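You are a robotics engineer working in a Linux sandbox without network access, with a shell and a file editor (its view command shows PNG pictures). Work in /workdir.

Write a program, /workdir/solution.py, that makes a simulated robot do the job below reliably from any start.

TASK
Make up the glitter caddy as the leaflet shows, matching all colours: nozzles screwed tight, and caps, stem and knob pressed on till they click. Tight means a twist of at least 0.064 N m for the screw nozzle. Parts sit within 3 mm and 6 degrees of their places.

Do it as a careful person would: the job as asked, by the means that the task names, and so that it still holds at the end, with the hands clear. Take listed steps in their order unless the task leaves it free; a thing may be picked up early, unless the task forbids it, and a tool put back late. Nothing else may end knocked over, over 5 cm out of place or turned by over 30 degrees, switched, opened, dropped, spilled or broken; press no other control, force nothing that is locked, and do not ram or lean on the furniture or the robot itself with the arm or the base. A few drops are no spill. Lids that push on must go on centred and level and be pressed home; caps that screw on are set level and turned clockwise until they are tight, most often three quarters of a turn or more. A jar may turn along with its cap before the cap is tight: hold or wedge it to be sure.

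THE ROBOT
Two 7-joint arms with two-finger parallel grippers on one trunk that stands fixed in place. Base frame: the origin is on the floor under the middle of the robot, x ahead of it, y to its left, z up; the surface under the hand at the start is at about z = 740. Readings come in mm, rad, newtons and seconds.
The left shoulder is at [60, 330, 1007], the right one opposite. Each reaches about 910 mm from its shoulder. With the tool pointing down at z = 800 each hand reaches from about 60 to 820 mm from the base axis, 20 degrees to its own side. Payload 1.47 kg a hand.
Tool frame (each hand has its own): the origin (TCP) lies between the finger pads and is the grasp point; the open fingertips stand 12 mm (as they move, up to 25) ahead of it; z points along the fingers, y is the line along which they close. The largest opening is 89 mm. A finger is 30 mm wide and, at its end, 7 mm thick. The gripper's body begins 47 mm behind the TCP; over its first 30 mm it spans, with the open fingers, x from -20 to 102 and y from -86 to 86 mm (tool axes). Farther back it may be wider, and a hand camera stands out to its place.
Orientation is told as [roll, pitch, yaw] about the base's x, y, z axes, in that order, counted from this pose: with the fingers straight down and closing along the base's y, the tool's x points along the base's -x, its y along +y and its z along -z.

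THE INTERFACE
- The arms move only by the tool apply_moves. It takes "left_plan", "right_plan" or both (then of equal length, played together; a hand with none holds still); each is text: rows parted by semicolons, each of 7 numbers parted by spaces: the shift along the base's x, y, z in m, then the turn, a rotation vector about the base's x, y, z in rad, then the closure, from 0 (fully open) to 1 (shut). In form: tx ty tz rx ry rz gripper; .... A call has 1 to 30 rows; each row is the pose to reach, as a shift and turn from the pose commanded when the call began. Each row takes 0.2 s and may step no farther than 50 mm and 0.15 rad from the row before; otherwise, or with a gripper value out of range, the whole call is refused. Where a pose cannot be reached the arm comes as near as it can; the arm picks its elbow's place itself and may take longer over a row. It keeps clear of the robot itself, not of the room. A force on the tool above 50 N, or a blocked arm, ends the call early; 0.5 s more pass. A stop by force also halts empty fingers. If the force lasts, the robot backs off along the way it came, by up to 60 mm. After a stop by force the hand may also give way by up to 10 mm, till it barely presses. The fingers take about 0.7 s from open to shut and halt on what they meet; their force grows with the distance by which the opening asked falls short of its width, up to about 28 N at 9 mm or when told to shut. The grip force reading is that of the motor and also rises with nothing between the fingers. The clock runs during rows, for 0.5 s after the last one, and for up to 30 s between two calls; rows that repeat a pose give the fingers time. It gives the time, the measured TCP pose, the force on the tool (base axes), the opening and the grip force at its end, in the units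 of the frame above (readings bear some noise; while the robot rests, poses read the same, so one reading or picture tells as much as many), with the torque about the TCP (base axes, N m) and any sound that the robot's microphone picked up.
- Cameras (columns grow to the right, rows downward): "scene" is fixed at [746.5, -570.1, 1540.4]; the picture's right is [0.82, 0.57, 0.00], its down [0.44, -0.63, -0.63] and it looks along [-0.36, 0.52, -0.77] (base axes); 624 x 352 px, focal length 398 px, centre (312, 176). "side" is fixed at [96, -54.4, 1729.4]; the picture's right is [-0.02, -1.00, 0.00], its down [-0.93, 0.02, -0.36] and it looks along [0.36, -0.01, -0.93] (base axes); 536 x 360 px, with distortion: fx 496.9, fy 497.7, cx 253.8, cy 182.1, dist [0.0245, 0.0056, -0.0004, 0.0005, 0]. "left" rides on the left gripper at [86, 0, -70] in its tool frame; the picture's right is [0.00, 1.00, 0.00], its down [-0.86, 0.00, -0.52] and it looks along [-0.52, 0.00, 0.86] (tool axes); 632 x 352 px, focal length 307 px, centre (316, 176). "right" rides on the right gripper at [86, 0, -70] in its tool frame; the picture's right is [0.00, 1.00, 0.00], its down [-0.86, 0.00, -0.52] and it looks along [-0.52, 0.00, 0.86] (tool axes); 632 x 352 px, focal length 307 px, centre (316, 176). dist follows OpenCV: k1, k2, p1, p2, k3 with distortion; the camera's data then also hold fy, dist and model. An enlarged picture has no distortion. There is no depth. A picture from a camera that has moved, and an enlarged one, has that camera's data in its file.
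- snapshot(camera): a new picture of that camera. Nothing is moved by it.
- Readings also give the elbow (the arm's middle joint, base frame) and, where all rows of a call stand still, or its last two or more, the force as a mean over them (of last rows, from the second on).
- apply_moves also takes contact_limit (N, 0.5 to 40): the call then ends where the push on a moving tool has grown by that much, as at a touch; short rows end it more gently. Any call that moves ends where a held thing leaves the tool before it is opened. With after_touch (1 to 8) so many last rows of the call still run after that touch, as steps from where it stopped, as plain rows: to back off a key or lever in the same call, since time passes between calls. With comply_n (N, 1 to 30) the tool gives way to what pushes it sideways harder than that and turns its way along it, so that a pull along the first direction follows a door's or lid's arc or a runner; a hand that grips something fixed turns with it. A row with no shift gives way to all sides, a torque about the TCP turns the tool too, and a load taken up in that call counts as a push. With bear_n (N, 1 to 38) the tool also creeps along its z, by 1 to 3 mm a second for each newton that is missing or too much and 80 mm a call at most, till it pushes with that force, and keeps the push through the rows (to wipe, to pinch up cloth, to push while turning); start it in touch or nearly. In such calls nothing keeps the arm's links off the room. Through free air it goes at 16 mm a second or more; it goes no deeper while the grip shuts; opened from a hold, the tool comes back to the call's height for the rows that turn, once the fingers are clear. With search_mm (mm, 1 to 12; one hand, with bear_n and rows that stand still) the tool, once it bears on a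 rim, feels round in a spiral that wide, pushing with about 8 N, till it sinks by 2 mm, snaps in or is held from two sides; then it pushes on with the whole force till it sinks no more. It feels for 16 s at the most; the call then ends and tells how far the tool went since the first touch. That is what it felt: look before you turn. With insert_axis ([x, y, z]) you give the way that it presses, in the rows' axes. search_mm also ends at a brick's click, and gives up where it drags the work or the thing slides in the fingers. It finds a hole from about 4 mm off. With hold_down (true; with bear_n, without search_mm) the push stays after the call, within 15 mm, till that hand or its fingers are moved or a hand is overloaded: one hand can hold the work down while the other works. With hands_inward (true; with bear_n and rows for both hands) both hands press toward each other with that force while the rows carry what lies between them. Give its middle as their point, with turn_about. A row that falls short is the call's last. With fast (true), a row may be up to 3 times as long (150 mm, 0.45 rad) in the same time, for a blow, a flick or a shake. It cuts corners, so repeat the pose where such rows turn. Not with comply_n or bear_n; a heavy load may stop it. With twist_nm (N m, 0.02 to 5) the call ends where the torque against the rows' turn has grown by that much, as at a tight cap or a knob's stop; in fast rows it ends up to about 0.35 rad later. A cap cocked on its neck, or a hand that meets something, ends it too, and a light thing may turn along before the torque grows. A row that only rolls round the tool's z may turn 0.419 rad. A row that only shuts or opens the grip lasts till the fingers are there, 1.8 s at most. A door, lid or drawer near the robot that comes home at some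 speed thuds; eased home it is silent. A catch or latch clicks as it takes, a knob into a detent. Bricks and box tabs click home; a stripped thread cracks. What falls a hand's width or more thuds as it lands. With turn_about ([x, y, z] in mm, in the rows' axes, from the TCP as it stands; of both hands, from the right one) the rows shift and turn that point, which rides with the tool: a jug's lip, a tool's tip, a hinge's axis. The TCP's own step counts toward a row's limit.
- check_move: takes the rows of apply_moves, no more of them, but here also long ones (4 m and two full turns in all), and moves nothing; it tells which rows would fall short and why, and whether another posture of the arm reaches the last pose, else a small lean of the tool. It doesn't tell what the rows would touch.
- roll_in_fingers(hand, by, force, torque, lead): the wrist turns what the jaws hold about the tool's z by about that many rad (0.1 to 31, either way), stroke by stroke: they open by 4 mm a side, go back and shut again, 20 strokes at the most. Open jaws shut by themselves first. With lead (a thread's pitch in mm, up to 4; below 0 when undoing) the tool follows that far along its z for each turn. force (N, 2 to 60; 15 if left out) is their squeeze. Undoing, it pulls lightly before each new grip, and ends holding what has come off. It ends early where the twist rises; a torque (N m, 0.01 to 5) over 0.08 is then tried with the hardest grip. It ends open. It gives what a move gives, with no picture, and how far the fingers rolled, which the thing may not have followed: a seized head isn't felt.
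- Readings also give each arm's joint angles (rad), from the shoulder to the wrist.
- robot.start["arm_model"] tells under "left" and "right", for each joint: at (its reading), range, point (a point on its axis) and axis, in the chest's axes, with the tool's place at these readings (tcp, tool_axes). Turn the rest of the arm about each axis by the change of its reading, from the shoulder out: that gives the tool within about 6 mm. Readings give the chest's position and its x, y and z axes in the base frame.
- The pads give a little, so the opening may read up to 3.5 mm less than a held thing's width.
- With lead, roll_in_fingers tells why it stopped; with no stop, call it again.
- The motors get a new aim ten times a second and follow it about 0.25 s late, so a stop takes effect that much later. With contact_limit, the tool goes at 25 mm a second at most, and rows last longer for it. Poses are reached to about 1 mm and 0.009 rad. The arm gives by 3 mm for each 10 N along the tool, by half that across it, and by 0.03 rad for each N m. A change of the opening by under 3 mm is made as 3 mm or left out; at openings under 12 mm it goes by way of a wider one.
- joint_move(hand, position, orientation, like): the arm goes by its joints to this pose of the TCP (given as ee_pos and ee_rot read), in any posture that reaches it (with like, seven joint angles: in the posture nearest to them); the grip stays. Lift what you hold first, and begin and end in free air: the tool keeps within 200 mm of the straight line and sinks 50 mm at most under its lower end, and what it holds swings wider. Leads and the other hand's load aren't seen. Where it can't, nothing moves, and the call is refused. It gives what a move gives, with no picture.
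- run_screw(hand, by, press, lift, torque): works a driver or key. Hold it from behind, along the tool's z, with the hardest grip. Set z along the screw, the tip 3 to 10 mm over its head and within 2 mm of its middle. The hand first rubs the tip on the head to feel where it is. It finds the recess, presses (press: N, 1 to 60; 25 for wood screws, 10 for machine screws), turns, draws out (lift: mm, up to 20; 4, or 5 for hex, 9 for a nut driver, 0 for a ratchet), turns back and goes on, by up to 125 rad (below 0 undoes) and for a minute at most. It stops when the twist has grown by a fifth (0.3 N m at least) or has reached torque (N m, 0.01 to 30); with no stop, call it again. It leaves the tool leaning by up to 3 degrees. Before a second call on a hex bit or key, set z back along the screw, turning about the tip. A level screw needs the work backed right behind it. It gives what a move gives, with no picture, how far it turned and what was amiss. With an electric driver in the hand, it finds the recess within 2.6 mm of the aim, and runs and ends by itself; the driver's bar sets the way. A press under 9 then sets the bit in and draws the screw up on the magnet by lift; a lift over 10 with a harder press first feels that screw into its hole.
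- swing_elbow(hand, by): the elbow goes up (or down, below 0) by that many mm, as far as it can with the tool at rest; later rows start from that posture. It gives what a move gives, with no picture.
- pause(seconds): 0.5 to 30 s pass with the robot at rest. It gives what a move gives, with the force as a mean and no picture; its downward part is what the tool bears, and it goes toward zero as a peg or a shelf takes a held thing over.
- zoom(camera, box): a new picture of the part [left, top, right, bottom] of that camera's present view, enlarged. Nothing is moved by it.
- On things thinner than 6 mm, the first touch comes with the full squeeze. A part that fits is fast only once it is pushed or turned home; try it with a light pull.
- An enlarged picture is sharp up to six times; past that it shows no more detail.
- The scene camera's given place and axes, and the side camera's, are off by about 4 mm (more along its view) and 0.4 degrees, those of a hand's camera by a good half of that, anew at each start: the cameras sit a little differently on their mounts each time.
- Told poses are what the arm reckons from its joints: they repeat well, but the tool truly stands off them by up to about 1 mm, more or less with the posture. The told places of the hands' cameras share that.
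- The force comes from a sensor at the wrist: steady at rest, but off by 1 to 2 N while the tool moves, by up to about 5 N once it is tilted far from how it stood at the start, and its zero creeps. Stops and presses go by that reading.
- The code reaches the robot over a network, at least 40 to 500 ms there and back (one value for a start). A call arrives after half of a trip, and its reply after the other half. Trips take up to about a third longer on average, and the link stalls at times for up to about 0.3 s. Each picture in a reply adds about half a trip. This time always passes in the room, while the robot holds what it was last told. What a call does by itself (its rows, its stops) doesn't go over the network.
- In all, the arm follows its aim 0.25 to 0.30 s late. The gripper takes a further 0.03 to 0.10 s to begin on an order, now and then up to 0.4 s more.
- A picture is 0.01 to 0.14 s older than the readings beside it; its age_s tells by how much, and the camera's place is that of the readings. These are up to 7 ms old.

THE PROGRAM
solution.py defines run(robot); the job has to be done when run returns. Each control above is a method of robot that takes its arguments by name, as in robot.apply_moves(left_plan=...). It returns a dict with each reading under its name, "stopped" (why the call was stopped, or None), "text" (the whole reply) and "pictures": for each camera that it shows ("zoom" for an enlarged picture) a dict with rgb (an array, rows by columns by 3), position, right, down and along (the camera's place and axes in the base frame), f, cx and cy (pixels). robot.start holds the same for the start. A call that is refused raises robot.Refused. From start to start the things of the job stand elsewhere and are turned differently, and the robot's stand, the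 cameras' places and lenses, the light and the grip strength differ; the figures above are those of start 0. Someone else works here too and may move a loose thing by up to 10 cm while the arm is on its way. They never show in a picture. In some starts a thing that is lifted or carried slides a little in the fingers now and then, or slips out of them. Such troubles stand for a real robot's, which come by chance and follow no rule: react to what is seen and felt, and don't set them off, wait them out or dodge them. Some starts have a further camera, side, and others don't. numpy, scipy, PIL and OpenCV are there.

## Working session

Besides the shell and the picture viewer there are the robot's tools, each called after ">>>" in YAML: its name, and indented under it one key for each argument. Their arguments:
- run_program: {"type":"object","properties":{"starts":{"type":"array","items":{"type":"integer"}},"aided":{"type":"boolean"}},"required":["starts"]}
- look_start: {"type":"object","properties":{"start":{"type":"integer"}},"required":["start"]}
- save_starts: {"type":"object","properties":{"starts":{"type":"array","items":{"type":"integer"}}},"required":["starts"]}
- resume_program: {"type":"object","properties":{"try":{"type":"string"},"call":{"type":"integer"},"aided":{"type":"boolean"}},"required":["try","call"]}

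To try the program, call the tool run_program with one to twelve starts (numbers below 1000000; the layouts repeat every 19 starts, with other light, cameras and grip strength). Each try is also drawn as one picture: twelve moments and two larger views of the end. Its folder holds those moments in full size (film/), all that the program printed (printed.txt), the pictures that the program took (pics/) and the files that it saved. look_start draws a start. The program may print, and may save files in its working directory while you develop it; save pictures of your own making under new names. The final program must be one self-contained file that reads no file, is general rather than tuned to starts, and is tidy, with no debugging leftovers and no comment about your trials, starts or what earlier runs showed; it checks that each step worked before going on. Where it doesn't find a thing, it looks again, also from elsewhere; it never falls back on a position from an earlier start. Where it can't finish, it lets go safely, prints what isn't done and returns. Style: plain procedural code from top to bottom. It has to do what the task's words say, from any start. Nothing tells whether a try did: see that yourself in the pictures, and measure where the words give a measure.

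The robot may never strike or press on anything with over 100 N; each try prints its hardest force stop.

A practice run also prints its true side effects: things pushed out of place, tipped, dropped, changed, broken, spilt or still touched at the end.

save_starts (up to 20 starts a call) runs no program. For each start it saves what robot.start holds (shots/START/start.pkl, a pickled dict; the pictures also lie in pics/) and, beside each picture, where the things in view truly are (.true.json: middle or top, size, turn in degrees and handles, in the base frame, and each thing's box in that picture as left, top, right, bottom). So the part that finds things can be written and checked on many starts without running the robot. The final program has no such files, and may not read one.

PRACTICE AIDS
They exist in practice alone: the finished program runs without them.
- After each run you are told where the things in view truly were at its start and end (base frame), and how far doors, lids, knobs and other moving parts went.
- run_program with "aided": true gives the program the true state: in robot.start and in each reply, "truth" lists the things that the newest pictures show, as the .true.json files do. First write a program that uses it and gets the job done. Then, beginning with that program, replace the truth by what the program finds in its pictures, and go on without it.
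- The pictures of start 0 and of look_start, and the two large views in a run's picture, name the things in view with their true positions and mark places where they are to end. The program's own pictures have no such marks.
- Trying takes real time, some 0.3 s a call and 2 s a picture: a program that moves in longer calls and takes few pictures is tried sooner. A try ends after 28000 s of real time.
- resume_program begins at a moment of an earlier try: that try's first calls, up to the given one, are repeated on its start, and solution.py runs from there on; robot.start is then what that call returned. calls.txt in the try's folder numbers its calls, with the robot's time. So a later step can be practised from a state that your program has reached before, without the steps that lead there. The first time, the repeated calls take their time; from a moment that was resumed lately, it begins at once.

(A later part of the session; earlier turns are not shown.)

>>> resume_program:
  try: "026_start0"
  call: 70
  aided: true

```text
start 0: the program ran to its end; ended at 173 s after 44 calls; force stops 0; side effects: gel bottle red is still touched; gel nozzle red is still touched; picture: runs/028_start0/film.png
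truly, at the start (base frame, mm): cup caddy middle [491.0, -16.0, 762.0], turned -90.0 degrees; glitter bottle middle [594.0, 112.0, 777.0], turned -176.0 degrees; glitter bottle middle [639.0, -142.0, 761.0], turned -38.0 degrees; glitter bottle middle [586.0, -334.0, 777.0], turned -15.0 degrees; glitter bottle middle [596.0, 231.0, 777.0], turned -152.0 degrees; glitter bottle middle [548.0, 245.0, 777.0], turned 23.0 degrees; glitter bottle middle [391.0, -214.0, 777.0], turned 105.0 degrees; screw nozzle middle [442.0, 208.0, 756.0], turned 49.0 degrees; nozzle cap middle [466.0, -259.0, 753.0], turned 42.0 degrees; screw nozzle middle [542.0, -295.0, 756.0], turned 11.0 degrees; nozzle cap middle [481.0, 288.0, 753.0], turned -3.0 degrees; screw nozzle middle [267.0, -128.0, 755.0], turned -151.0 degrees; nozzle cap middle [416.0, -127.0, 753.0], turned 14.0 degrees; screw nozzle middle [396.0, -402.0, 750.0], turned 120.0 degrees; nozzle cap middle [444.0, -167.0, 753.0], turned -99.0 degrees; screw nozzle middle [357.0, -34.0, 756.0], turned 5.0 degrees
truly, at the end (base frame, mm): cup caddy middle [490.0, -16.0, 762.0], turned -90.0 degrees; glitter bottle middle [535.0, -43.0, 791.0], turned 61.0 degrees; glitter bottle middle [639.0, -142.0, 761.0], turned -38.0 degrees; glitter bottle middle [586.0, -334.0, 777.0], turned -15.0 degrees; glitter bottle middle [596.0, 231.0, 777.0], turned -152.0 degrees; glitter bottle middle [548.0, 245.0, 777.0], turned 23.0 degrees; glitter bottle middle [391.0, -214.0, 777.0], turned 105.0 degrees; screw nozzle middle [531.0, -41.0, 827.0], turned 69.0 degrees; nozzle cap middle [468.0, -259.0, 753.0], turned -12.0 degrees; screw nozzle middle [542.0, -297.0, 755.0], turned -76.0 degrees; nozzle cap middle [482.0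, 291.0, 753.0], turned 76.0 degrees; screw nozzle middle [267.0, -128.0, 755.0], turned -151.0 degrees; nozzle cap middle [418.0, -129.0, 753.0], turned -53.0 degrees; screw nozzle middle [396.0, -402.0, 750.0], turned 120.0 degrees; nozzle cap middle [446.0, -169.0, 753.0], turned -39.0 degrees; screw nozzle middle [357.0, -36.0, 755.0], turned -83.0 degrees
n 151.6 [529.9 -39.6 836.9] az104.3 F [ 1.1 -1.1 13.2] T [ -91. -169.   10.] w 19.1   ('rel 30', 63.0, 7, [536.0, -43.0, 791.0], [([491.0, -16.0], -90.0)])
tw 153.0 [529.8 -39.5 836.8] az97.9 F [ 0.8 -0.3 13.4] T [  78. -165.  -56.] w 19.1   ('rel 24', 63.0, 7, [536.0, -43.0, 791.0], [([491.0, -16.0], -90.0)])
lean 154.4 [529.6 -39.2 836.7] az98.0 F [ 3.7 -2.1 12.7] T [  88. -106.   21.] w 19.5   ('rel 24', 63.0, 7, [536.0, -43.0, 791.0], [([491.0, -16.0], -90.0)])
lean 155.8 [529.4 -39.1 836.4] az97.6 F [ 4.2 -2.9 13. ] T [  77. -132.  -14.] w 19.5   ('rel 24', 63.0, 7, [536.0, -43.0, 791.0], [([491.0, -16.0], -90.0)])
lean 157.2 [529.3 -39.  836.3] az97.7 F [ 4.8 -2.4 14.7] T [ 75. -71.  37.] w 19.5   ('rel 25', 63.0, 7, [536.0, -43.0, 791.0], [([491.0, -16.0], -90.0)])
lean 158.6 [529.  -38.8 836.1] az97.9 F [ 6.5 -3.9 13.1] T [  87. -123.   -7.] w 19.5   ('rel 24', 64.0, 7, [536.0, -43.0, 791.0], [([491.0, -16.0], -90.0)])
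tw 160.0 [529.  -38.6 835.9] az91.4 F [ 4.4 -2.3 14. ] T [  82. -222. -111.] w 19.9   ('rel 20', 64.0, 7, [536.0, -43.0, 791.0], [([491.0, -16.0], -90.0)])
lean 161.4 [529.1 -38.5 835.8] az91.1 F [ 5.5 -3.  14.7] T [ 118. -176.  -46.] w 19.9   ('rel 20', 63.0, 7, [536.0, -43.0, 791.0], [([491.0, -16.0], -90.0)])
tw 162.8 [529.1 -37.7 835.6] az84.6 F [ 4.2 -1.5 15.7] T [  48. -198. -107.] w 19.9   ('rel 18', 63.0, 7, [536.0, -43.0, 791.0], [([491.0, -16.0], -90.0)])
lean 164.2 [529.  -37.5 835.5] az84.3 F [ 6.8 -2.8 14.7] T [  82. -123.  -52.] w 19.9   ('rel 18', 63.0, 7, [536.0, -43.0, 791.0], [([491.0, -16.0], -90.0)])
tw 165.6 [529.2 -37.2 835.3] az77.8 F [ 6.8 -2.8 14.4] T [   9. -198. -149.] w 20.3   ('rel 13', 63.0, 7, [536.0, -43.0, 791.0], [([491.0, -16.0], -90.0)])
tw 167.0 [529.5 -36.9 834.9] az70.3 F [ 6.4 -3.1 14.5] T [ -41. -140. -162.] w 20.3   ('rel 9', 62.0, 7, [536.0, -43.0, 791.0], [([491.0, -16.0], -90.0)])
tw 168.4 [529.6 -37.4 834.2] az63.6 F [ 6.5 -3.1 14.4] T [ -30. -158. -294.] w 20.7   ('rel 8', 62.0, 7, [536.0, -43.0, 791.0], [([491.0, -16.0], -90.0)])
tw 169.8 [529.7 -37.9 833.8] az56.4 F [ 6.9 -3.8 14.7] T [  99. -110. -279.] w 20.7   ('rel 8', 61.0, 7, [535.0, -43.0, 791.0], [([490.0, -16.0], -90.0)])
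tw 171.2 [529.4 -38.4 833.8] az49.2 F [ 7.9 -4.4 15.9] T [ 165. -125. -265.] w 20.7   ('rel 8', 61.0, 7, [535.0, -43.0, 791.0], [([490.0, -16.0], -90.0)])
tw 172.7 [528.8 -38.8 833.7] az41.9 F [ 6.3 -4.6 16. ] T [  87. -105. -187.] w 20.7   ('rel 8', 61.0, 7, [535.0, -43.0, 791.0], [([490.0, -16.0], -90.0)])
```

```bash
cd /workdir; cut -c1-220 runs/028_start0/printed.txt
```

```text
lean 143.2 [535.6 -43.1 837.2] az103.8 F [-1.1  0.4 11.4] T [116. -13.  -7.] w 19.1   ('rel 30', 62.0, 2, [537.0, -45.0, 790.0], [([491.0, -16.0], -90.0)])
lean 144.6 [534.9 -43.  837. ] az103.9 F [-0.8  0.2 12. ] T [123. -41. -11.] w 19.1   ('rel 30', 62.0, 2, [537.0, -45.0, 790.0], [([491.0, -16.0], -90.0)])
lean 146.0 [534.1 -42.1 836.8] az104.1 F [-0.1 -0.2 13.4] T [ 60. -36.  -8.] w 19.1   ('rel 29', 63.0, 3, [537.0, -44.0, 790.0], [([491.0, -16.0], -90.0)])
lean 147.4 [533.2 -41.3 836.9] az104.2 F [ 0.1  0.2 13.1] T [ 87. -19. -10.] w 19.1   ('rel 30', 63.0, 4, [537.0, -44.0, 790.0], [([491.0, -16.0], -90.0)])
lean 148.8 [532.1 -40.6 836.7] az104.4 F [ 0.6 -0.8 12.6] T [   3. -141.  -25.] w 19.1   ('rel 30', 63.0, 5, [536.0, -44.0, 790.0], [([491.0, -16.0], -90.0)])
lean 150.2 [531.  -40.1 836.8] az104.2 F [ 0.2  0.3 13.9] T [-11. -84.  -9.] w 19.1   ('rel 30', 63.0, 6, [536.0, -44.0, 791.0], [([491.0, -16.0], -90.0)])
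lean 151.6 [529.9 -39.6 836.9] az104.3 F [ 1.1 -1.1 13.2] T [ -91. -169.   10.] w 19.1   ('rel 30', 63.0, 7, [536.0, -43.0, 791.0], [([491.0, -16.0], -90.0)])
tw 153.0 [529.8 -39.5 836.8] az97.9 F [ 0.8 -0.3 13.4] T [  78. -165.  -56.] w 19.1   ('rel 24', 63.0, 7, [536.0, -43.0, 791.0], [([491.0, -16.0], -90.0)])
lean 154.4 [529.6 -39.2 836.7] az98.0 F [ 3.7 -2.1 12.7] T [  88. -106.   21.] w 19.5   ('rel 24', 63.0, 7, [536.0, -43.0, 791.0], [([491.0, -16.0], -90.0)])
lean 155.8 [529.4 -39.1 836.4] az97.6 F [ 4.2 -2.9 13. ] T [  77. -132.  -14.] w 19.5   ('rel 24', 63.0, 7, [536.0, -43.0, 791.0], [([491.0, -16.0], -90.0)])
lean 157.2 [529.3 -39.  836.3] az97.7 F [ 4.8 -2.4 14.7] T [ 75. -71.  37.] w 19.5   ('rel 25', 63.0, 7, [536.0, -43.0, 791.0], [([491.0, -16.0], -90.0)])
lean 158.6 [529.  -38.8 836.1] az97.9 F [ 6.5 -3.9 13.1] T [  87. -123.   -7.] w 19.5   ('rel 24', 64.0, 7, [536.0, -43.0, 791.0], [([491.0, -16.0], -90.0)])
tw 160.0 [529.  -38.6 835.9] az91.4 F [ 4.4 -2.3 14. ] T [  82. -222. -111.] w 19.9   ('rel 20', 64.0, 7, [536.0, -43.0, 791.0], [([491.0, -16.0], -90.0)])
lean 161.4 [529.1 -38.5 835.8] az91.1 F [ 5.5 -3.  14.7] T [ 118. -176.  -46.] w 19.9   ('rel 20', 63.0, 7, [536.0, -43.0, 791.0], [([491.0, -16.0], -90.0)])
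tw 162.8 [529.1 -37.7 835.6] az84.6 F [ 4.2 -1.5 15.7] T [  48. -198. -107.] w 19.9   ('rel 18', 63.0, 7, [536.0, -43.0, 791.0], [([491.0, -16.0], -90.0)])
lean 164.2 [529.  -37.5 835.5] az84.3 F [ 6.8 -2.8 14.7] T [  82. -123.  -52.] w 19.9   ('rel 18', 63.0, 7, [536.0, -43.0, 791.0], [([491.0, -16.0], -90.0)])
tw 165.6 [529.2 -37.2 835.3] az77.8 F [ 6.8 -2.8 14.4] T [   9. -198. -149.] w 20.3   ('rel 13', 63.0, 7, [536.0, -43.0, 791.0], [([491.0, -16.0], -90.0)])
tw 167.0 [529.5 -36.9 834.9] az70.3 F [ 6.4 -3.1 14.5] T [ -41. -140. -162.] w 20.3   ('rel 9', 62.0, 7, [536.0, -43.0, 791.0], [([491.0, -16.0], -90.0)])
tw 168.4 [529.6 -37.4 834.2] az63.6 F [ 6.5 -3.1 14.4] T [ -30. -158. -294.] w 20.7   ('rel 8', 62.0, 7, [536.0, -43.0, 791.0], [([491.0, -16.0], -90.0)])
tw 169.8 [529.7 -37.9 833.8] az56.4 F [ 6.9 -3.8 14.7] T [  99. -110. -279.] w 20.7   ('rel 8', 61.0, 7, [535.0, -43.0, 791.0], [([490.0, -16.0], -90.0)])
tw 171.2 [529.4 -38.4 833.8] az49.2 F [ 7.9 -4.4 15.9] T [ 165. -125. -265.] w 20.7   ('rel 8', 61.0, 7, [535.0, -43.0, 791.0], [([490.0, -16.0], -90.0)])
tw 172.7 [528.8 -38.8 833.7] az41.9 F [ 6.3 -4.6 16. ] T [  87. -105. -187.] w 20.7   ('rel 8', 61.0, 7, [535.0, -43.0, 791.0], [([490.0, -16.0], -90.0)])
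```

```bash
cd /workdir && wc -l src/* && cat src/a_head.py src/b_arm.py src/c_move.py
```

```text
  127 src/a_head.py
  151 src/b_arm.py
  166 src/c_move.py
  109 src/d_cam.py
  205 src/e_caddy.py
  219 src/f_find.py
   71 src/g_fit.py
  152 src/h_look.py
  140 src/i_plan.py
   79 src/j_hand.py
  133 src/k_join.py
   59 src/l_run.py
 1611 total
"""Make up the glitter caddy: bottles, nozzles, caps, stem and knob, in the leaflet's order.

Lengths are in mm and angles in degrees, unless they are joint angles or rotation vectors.
Every part is a body of revolution: its pose is the middle of its base and its axis.
"""
import cv2
import numpy as np
from scipy.ndimage import gaussian_filter1d
from scipy.optimize import least_squares
from scipy.spatial.transform import Rotation

COLOURS = ('green', 'yellow', 'red', 'white', 'purple', 'blue')    # as the leaflet takes them
CUPS = ('red', 'white', 'purple', 'blue', 'green', 'yellow')       # anticlockwise from above
PARTS = [(kind, colour) for kind in ('bottle', 'nozzle', 'cap') for colour in COLOURS] + [('stem', 'wood'), ('knob', 'pink')]
HANDS = ('left', 'right')
UP = np.array([0., 0., 1.])
STILL = np.zeros(3)

# Colours as seen from white: hue, its spread, and the least and the most depth.
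HUES = dict(red=(8, 22, .62, 9), pink=(20, 11, .22, .72), purple=(60, 27, .25, 9), blue=(128, 35, .22, 9),
            green=(212, 33, .28, 9), yellow=(283, 24, .33, 9))

# Outlines as (height above the base, radius).
SHAPES = {
    'bottle': np.array([(0, 10.6), (2, 12.6), (43, 12.6), (47, 12.6), (51, 11), (54, 7), (54, 6.1), (63, 6.1)]),
    'nozzle': np.array([(0, 9.75), (12.6, 9.75), (12.6, 5.3), (31, 1.1)]),
    'cap': np.array([(0, 7.55), (11.4, 7.55), (16.4, 4.1), (20.7, 2)]),
    'knob': np.array([(0, 12), (3.2, 15), (15.5, 15), (20.1, 11.4)]),
    'stem': np.array([(0, 4), (17, 4), (17, 8), (109.5, 8), (109.5, 4), (119, 4)]),
}
TOP_RINGS = dict(bottle=((63, 6.1), (63, 4.1)), stem=((119, 4), (109.5, 8)))
ELEVATIONS = dict(bottle=(0, 17), nozzle=(0, -25), cap=(0, -28), knob=(0,), stem=(0,))    # lying, and leaning or tipped
WIDTH = dict(bottle=25.4, nozzle=19.1, cap=14., knob=29.6, stem=16.)     # as the fingers read it
HOLD_LYING = dict(bottle=43, nozzle=8, cap=6, knob=9, stem=92)           # where the fingertips go, from the base
HOLD_STANDING = dict(bottle=28, nozzle=0, cap=0, knob=0, stem=78)
SLANTS = dict(bottle=(55, 48, 62), nozzle=(52, 58, 47), cap=(60, 54), knob=(55,), stem=(60, 52))    # tool tilts
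ZOOM = dict(bottle=2.5, nozzle=3.5, cap=3.5, knob=3.5, stem=1.9)
SEARCH = dict(bottle=(2., 2), nozzle=(1.5, 1), cap=(3., 1), stem=(1.2, 3), knob=(1.2, 3))    # step and rings
BEAR, TIGHT, PITCH = 11., .09, 1.6 / (2 * np.pi)                         # screwing: N, N m, mm per rad
SPARE = 11.                                                              # how much wider the fingers open
TABLE_Z, MAT_Z, BLOCK_Z = 740., 746., 762.
FLOOR_Z, HUB_Z, RIM_Z = 758.3, 776., 778.                                # the caddy
SEAT_Z = dict(bottle=FLOOR_Z, nozzle=810.5, cap=824.3, stem=758.7, knob=869.4)    # when at home
PROUD = dict(bottle=0, nozzle=10.1, cap=1.2, stem=1.3, knob=1.2)         # so much higher while only set on
ENTRY = dict(bottle=20, nozzle=2, cap=16, stem=16, knob=9)               # and so much more if it misses
MAT_HALF = np.array([160., 330.])
DISC_R, RING_R, CUP_R, BORE_R, HUB_R, HOLE_R = 78., 55.1, 17.3, 13.2, 12.2, 4.9
BOARD_HALF, BOARD_LENGTH, BOARD_LEAN = 207., 300., 30.                   # the leaflet
FRONT_GAP, WALL_GAP = 50., 681.               # table before the mat; from the mat's middle to the wall on the right
TRAVEL_Z = 895.                               # nothing on the table but the leaflet is as high
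LENS = np.array([85.7, 0., -70.])             # a hand's camera and its line of sight, tool frame
SIGHT = np.array([-.517, 0., .856])

W = {}                                        # what is known of the robot and of the table


class Trouble(Exception):
    """A step did not work out."""


class Lost(Exception):
    """A step will not work out."""


# ---------------------------------------------------------------- geometry

def unit(v):
    v = np.asarray(v, float)
    return v / np.maximum(np.linalg.norm(v, axis=-1, keepdims=True), 1e-12)


def norm(v):
    return float(np.linalg.norm(v))


def turn(w):
    return cv2.Rodrigues(np.asarray(w, float))[0]


def rotvec(R):
    return Rotation.from_matrix(R).as_rotvec()


def wrap(angle):
    return (angle + 180) % 360 - 180


def heading(az):
    return np.array([np.cos(np.radians(az)), np.sin(np.radians(az)), 0.])


def bearing(v):
    return np.degrees(np.arctan2(v[1], v[0]))


def angle_between(a, b):
    return np.degrees(np.arccos(np.clip(unit(a) @ unit(b), -1, 1)))


def swing(a, b):
    """The least rotation that takes direction a to direction b."""
    return turn(unit(np.cross(a, b)) * np.radians(angle_between(a, b)))


def across(axis):
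    first = unit(np.cross(axis, [.3, .5, .81]))
    return first, np.cross(axis, first)


def frame(az, tilt=0.):
    """Tool axes with the camera on the side az and the fingers tilted toward that side."""
    c, s = np.cos(np.radians(tilt)), np.sin(np.radians(tilt))
    x, z = heading(az) * c + UP * s, heading(az) * s - UP * c
    return np.column_stack([x, np.cross(z, x), z])


def az_tilt(R):
    az = bearing(R[:, 1]) + 90
    return az, np.degrees(np.arctan2(R[:, 2] @ heading(az), -R[2, 2]))


def aim(point, az, distance, tilt):
    """The tool pose that puts a point in the middle of the hand's picture."""
    R = frame(az, tilt)
    return point - R @ (LENS + distance * SIGHT), R


# ---------------------------------------------------------------- the arms' reach

def forward(hand, q):
    """TCP, tool axes, and a point on and the direction of each joint's axis."""
    model = W['arms'][hand]
    R, t, points, axes = np.eye(3), W['chest'], [], []
    for point, axis, angle in zip(model['point'], model['axis'], q - model['at']):
        points.append(R @ point + t)
        axes.append(R @ axis)
        R = R @ turn(axis * angle)
        t = points[-1] - R @ point
    return R @ model['tcp'] + t, R @ model['tool_axes'].T, np.array(points), np.array(axes)


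def shoulder(hand):
    return W['chest'] + W['arms'][hand]['point'][0]


def outward(hand, p):
    return bearing(p - shoulder(hand))


def berth(hand):
    """Where a hand waits while the other one works."""
    return np.array([330, 500 if hand == 'left' else max(-480, W['wall'] + 165), 1100.])


def posture(hand, p, R):
    """Joint angles that reach a pose with the elbow up, or None."""
    if norm(p - 247 * R[:, 2] - shoulder(hand)) > 740:
        return None
    side = 1 if hand == 'left' else -1
    out = outward(hand, p)
    low, high = W['arms'][hand]['range'].T
    q = np.array([-side * np.radians(out), 0, 0, 2, 0, 1.1, side * np.radians(wrap(az_tilt(R)[0] - out))])
    for _ in range(30):
        tcp, Q, points, axes = forward(hand, q)
        error = np.r_[(p - tcp) / 300, cv2.Rodrigues(R @ Q.T)[0].ravel()]
        J = np.vstack([np.cross(axes, tcp - points).T / 300, axes.T])
        free = np.linalg.svd(J)[2][-1]
        step = J.T @ np.linalg.solve(J @ J.T + 1e-3 * np.eye(6), error) - free * (free @ (q * [0, 0, .5, 0, .1, 0, 0]))
        q = np.clip(q + step / max(1, np.abs(step).max() / .4), low + .1, high - .1)
        if np.abs(step).max() < .005:
            break
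    return q if norm(error) < .01 else None


def strain(hand, p, R):
    """How awkward a pose is for an arm: near 0 if easy, infinite if it is not to be taken."""
    q = posture(hand, p, R)
    if q is None:
        return np.inf
    points = forward(hand, q)[2]
    wrist, elbow, other = points[5], points[3], HANDS[hand == 'left']
    spare = np.array([(2.8 - abs(q[6])) / .7, (1.9 - abs(q[4])) / .7, (q[5] - .1) / .6, (q[1] + 1.1) / .5,
                      (700 - norm(wrist - shoulder(hand))) / 70, (3 - q[3]) / .45,
                      (min(wrist[1], elbow[1] - 10) - W['wall'] - 120) / 30,
                      (wrist[2] - MAT_Z - 75) / 20, (board_gap(wrist) - 85) / 40,
                      (min(norm((at - berth(other))[:2]) for at in (wrist, p)) - 230) / 60,
                      (norm((wrist - shoulder(other))[:2]) - 270) / 60])
    crossing = max(-wrist[1] if hand == 'left' else wrist[1], 0) / 200
    return np.inf if spare.min() < 0 else float((np.maximum(1 - spare, 0) ** 2).sum() + crossing)


# ---------------------------------------------------------------- room for the hand

def fingertip(opening):
    """How far the fingertips stand ahead of the TCP."""
    return -29.9 + np.sqrt(55 ** 2 - (opening / 2 - 9) ** 2)


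def hand_boxes(opening):
    """One half (y > 0) of the hand as boxes: lowest and highest corner, tool frame."""
    half, tip = opening / 2, fingertip(opening)
    return np.array([[(-15, half, tip - 18), (15, half + 7.5, tip)],
                     [(-15, half, tip - 38), (15, half + 15, tip - 16)],
                     [(-17, half, tip - 56), (17, half + 24, tip - 36)],
                     [(-20, 0, -100), (20, half + 41.5, tip - 54)],
                     [(-38, 0, -150), (38, 52, -75)],
                     [(66, 0, -105), (118, 24, -58)],
                     [(38, 0, -160), (110, 16, -100)],
                     [(-48, 0, -290), (48, 48, -150)]], float)


def hand_corners(p, R, opening):
    pick = np.indices((2, 2, 2)).reshape(3, -1).T
    corners = hand_boxes(opening)[:, pick, [0, 1, 2]].reshape(-1, 3)
    return p + np.vstack([corners, corners * [1, -1, 1]]) @ R.T


def balls_of(kind, base, axis):
    """Balls (x, y, z, r) that fill a part."""
    shape = SHAPES[kind]
    heights = np.arange(5, shape[-1, 0], 5.)
    return np.c_[base + heights[:, None] * axis, np.interp(heights, *shape.T)]


def board_gap(points):
    """Distance of points from the leaflet."""
    if 'board' not in W:
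        return np.full(np.shape(points)[:-1], np.inf)
    foot, axes = W['board']
    local = (points - foot) @ axes
    return np.linalg.norm(local - np.clip(local, [-BOARD_HALF - 12, 0, -150], [BOARD_HALF + 12, BOARD_LENGTH, 0]), axis=-1)


def obstacles(but=()):
    """Balls that fill all that is known to be on the table, apart from some things."""
    balls = [balls_of(t['kind'], t['base'], t['axis']) for t in W['things'] + list(W['fitted'].values())
             if not any(t is other for other in but)]
    if 'caddy' in W:
        middle = np.r_[W['caddy'][:2], FLOOR_Z - 6]
        balls.append([[*middle + (DISC_R - 5) * heading(az), 6] for az in range(0, 360, 6)])
        for centre in [cup(colour) for colour in CUPS]:
            balls.append([[*centre + 13 * heading(az) + 15 * UP, 5] for az in range(0, 360, 40)])
        balls.append([[*W['caddy'][:2], HUB_Z - 11, 14]])
    if W['block'] is not None:
        balls.append(np.c_[W['block'] - 7 * UP + square(20, 8).reshape(-1, 3), np.full(36, 7)])
    return np.vstack(balls + [[[0, 0, 0, 1]]])


def gap(some, others):
    """The least distance between two sets of balls."""
    apart = np.linalg.norm(some[:, None, :3] - others[:, :3], axis=2) - some[:, 3:] - others[:, 3]
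    return apart.min(initial=np.inf)


def clearance(p, R, opening, balls):
    """The least distance of the hand from the balls, the leaflet and the wall."""
    local = (balls[:, :3] - p) @ R
    local[:, 1] = np.abs(local[:, 1])
    boxes = hand_boxes(opening)
    beyond = np.maximum(boxes[:, :1] - local, local - boxes[:, 1:])
    gaps = np.linalg.norm(np.maximum(beyond, 0), axis=2) + np.minimum(beyond.max(2), 0) - balls[:, 3]
    corners = hand_corners(p, R, opening)
    return min(gaps.min(), board_gap(corners).min() - 1, corners[:, 1].min() - W['wall'] - 20)


def cheapest(options, hands=HANDS):
    """Of some (cost, p, R, ...), the one that suits an arm best, as (cost, hand, p, R, ...); or None."""
    best = (np.inf,)
    for cost, p, R, *rest in sorted(options, key=lambda option: option[0]):
        for hand in hands:
            total = cost + abs(wrap(az_tilt(R)[0] - az_tilt(pose(hand)[1])[0])) / 900 + .25 * W['parked'][hand]
            if total < best[0]:
                total += strain(hand, p, R)
            if total < best[0]:
                best = (total, hand, p, R, *rest)
    return best if best[0] < np.inf else None


# ---------------------------------------------------------------- moving

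def call(control, **arguments):
    try:
        reply = getattr(W['robot'], control)(**arguments)
    except W['robot'].Refused as refusal:
        raise Trouble(f'{control} was refused: {refusal}')
    if 'left_ee_pos' in reply:
        W['now'] = reply
    W['clicks'] += any(sound in str(reply.get('heard')) for sound in ('snap', 'click'))
    return reply


def reading(hand, name):
    return np.array(W['now'][f'{hand}_{name}'], float)


def pose(hand):
    return reading(hand, 'ee_pos'), Rotation.from_euler('xyz', reading(hand, 'ee_rot')).as_matrix() * [-1, 1, -1]


def plan_text(rows):
    return '; '.join(' '.join(f'{v:.5f}' for v in (*np.divide(shift, 1000), *w, np.clip(1 - opening / 89, 0, 1)))
                     for shift, w, opening in rows)


def play(hand, rows, **options):
    """One call with rows of (shift, turn, opening); gives the reason of a stop, or None."""
    W['opening'][hand] = rows[-1][2]
    return call('apply_moves', **{hand + '_plan': plan_text(rows)}, **options)['stopped']


def set_fingers(hand, opening):
    play(hand, [(STILL, STILL, opening)])
    return float(reading(hand, 'width'))


def nudge(hand, shift, step=45., **options):
    """A straight shift from the commanded pose."""
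    count = int(np.clip(np.ceil(norm(shift) / step), 1, 30))
    return play(hand, [(shift * k / count, STILL, W['opening'][hand]) for k in range(1, count + 1)], **options)


def follow(hand, poses, settle=0, opening=None):
    """Go straight from pose to pose; then move the fingers, if an opening is given."""
    here, Q = pose(hand)
    rows, last = [], np.zeros(6)
    for p, R in poses:
        goal = np.r_[p - here, rotvec(R @ Q.T)]
        count = int(max(norm((goal - last)[:3]) / 48, norm((goal - last)[3:]) / .145)) + 1
        rows += [(row[:3], row[3:], W['opening'][hand]) for row in np.linspace(last, goal, count + 1)[1:]]
        last = goal
    if opening is not None:
        rows.append((last[:3], last[3:], opening))
    stopped = play(hand, rows + rows[-1:] * settle)
    if stopped:
        raise Trouble(stopped)


def home_in(hand, p, R):
    """Go straight to a pose nearby and take out what the arm lags by."""
    for _ in range(2):
        if norm(pose(hand)[0] - p) > .3 or norm(rotvec(pose(hand)[1] @ R.T)) > .006:
            follow(hand, [(p, R)], 1)


def load(hand, p, R):
    """Balls that fill what a hand holds, with the hand at a pose."""
    part = W['held'][hand]
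    return balls_of(part['kind'], p + R @ part['base'], R @ part['axis']) if part else np.empty((0, 4))


def extremes(hand, p, R):
    balls = load(hand, p, R)
    return np.vstack([hand_corners(p, R, W['opening'][hand]), balls[:, :3] - balls[:, 3:] * UP])


def way_up(hand, p, R, floor):
    """Poses that lead from p to where the hand and its load are above a height; far out, drawn inward."""
    rise = max(floor - extremes(hand, p, R)[:, 2].min(), 0)
    for inward in (0, 20, 40, 70):
        top = p + UP * rise - inward * heading(outward(hand, p))
        if posture(hand, top, R) is not None and norm(top - 247 * R[:, 2] - shoulder(hand)) < 695:
            break
    return [(p + UP * min(rise, 70), R)] * (inward > 0) + [(top, R)]


def swing_clear(hand, q0, q1):
    """Whether turning the joints evenly keeps the arm off the things, the leaflet and the wall."""
    for q in np.linspace(q0, q1, 17)[1:-1]:
        p, R, points, _ = forward(hand, q)
        corners = extremes(hand, p, R)
        if (corners[:, 2].min() < TRAVEL_Z or board_gap(corners).min() < 15
                or min(corners[:, 1].min(), points[3:, 1].min() - 103) < W['wall'] + 15):
            return False
    return True


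def line_clear(hand, p, R, q):
    """Whether a pose is near enough, and the way to it free enough, to go there straight."""
    here, Q = pose(hand)
    w, balls = rotvec(R @ Q.T), obstacles()
    if norm(p - here) > 220 or norm(w) > 1.7 or np.abs(q - reading(hand, 'joint angles'))[[2, 6]].max() > .9:
        return False
    for s in np.linspace(0, 1, 10)[1:-1]:
        at, turned = here + s * (p - here), turn(s * w) @ Q
        if (min(clearance(at, turned, W['opening'][hand], balls), gap(load(hand, at, turned), balls)) < 8
                or extremes(hand, at, turned)[:, 2].min() < MAT_Z + 15):
            return False
    return True


def by_joints(hand, p, R, q):
    orientation = Rotation.from_matrix(R * [-1, 1, -1]).as_euler('xyz')
    reply = call('joint_move', hand=hand, position=p.tolist(), orientation=orientation.tolist(), like=q.tolist())
    if reply['stopped']:
        raise Trouble(reply['stopped'])


def go(hand, p, R, opening=None, settle=0):
    """Go to a pose: straight if it is near, else up, over by the joints and down."""
    q = posture(hand, p, R)
    if q is None:
        raise Trouble('a pose is out of reach')
    if opening is not None and abs(opening - W['opening'][hand]) < 1:
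        opening = None
    if opening is None and line_clear(hand, p, R, q):
        return follow(hand, [(p, R)], settle)
    for floor in TRAVEL_Z + np.array([10, 40, 80, 130]):
        rising, sinking = way_up(hand, *pose(hand), floor), way_up(hand, p, R, floor)[::-1]
        if opening is not None or norm(rising[-1][0] - pose(hand)[0]) > 3:
            follow(hand, rising, 0, opening)
        opening, q = None, posture(hand, *sinking[0])
        if q is not None and swing_clear(hand, reading(hand, 'joint angles'), q):
            by_joints(hand, *sinking[0], q)
            if settle or norm(sinking[0][0] - p) > 1:
                follow(hand, sinking[1:] + [(p, R)], settle)
            return
    raise Trouble('there is no free way to a pose')


def park(hand):
    if not W['parked'][hand]:
        go(hand, berth(hand), frame(0))
        W['parked'][hand] = True


def travel(hand, p, R, opening=None, settle=0):
    """Go to a pose, with the other arm out of the way."""
    park(HANDS[hand == 'left'])
    W['parked'][hand] = False
    go(hand, p, R, opening, settle)
    if norm(pose(hand)[0] - p) > 8 or norm(rotvec(pose(hand)[1] @ R.T)) > .06:
        raise Trouble('the arm fell short')


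def begin(robot):
    arms = {hand: {key: np.array(value, float) for key, value in robot.start['arm_model'][hand].items()}
            for hand in HANDS}
    W.clear()
    W.update(robot=robot, now=robot.start, arms=arms, chest=np.array(robot.start['chest position'], float),
             wall=-480., clicks=0, surveys=0, mishaps=0, chance=np.random.default_rng(0), block=None, doubts=[], things=[], fitted={}, tint={}, opening=dict.fromkeys(HANDS, 89.),
             held=dict.fromkeys(HANDS), parked=dict.fromkeys(HANDS, False),
             mount={hand: np.zeros(7) for hand in HANDS})
```

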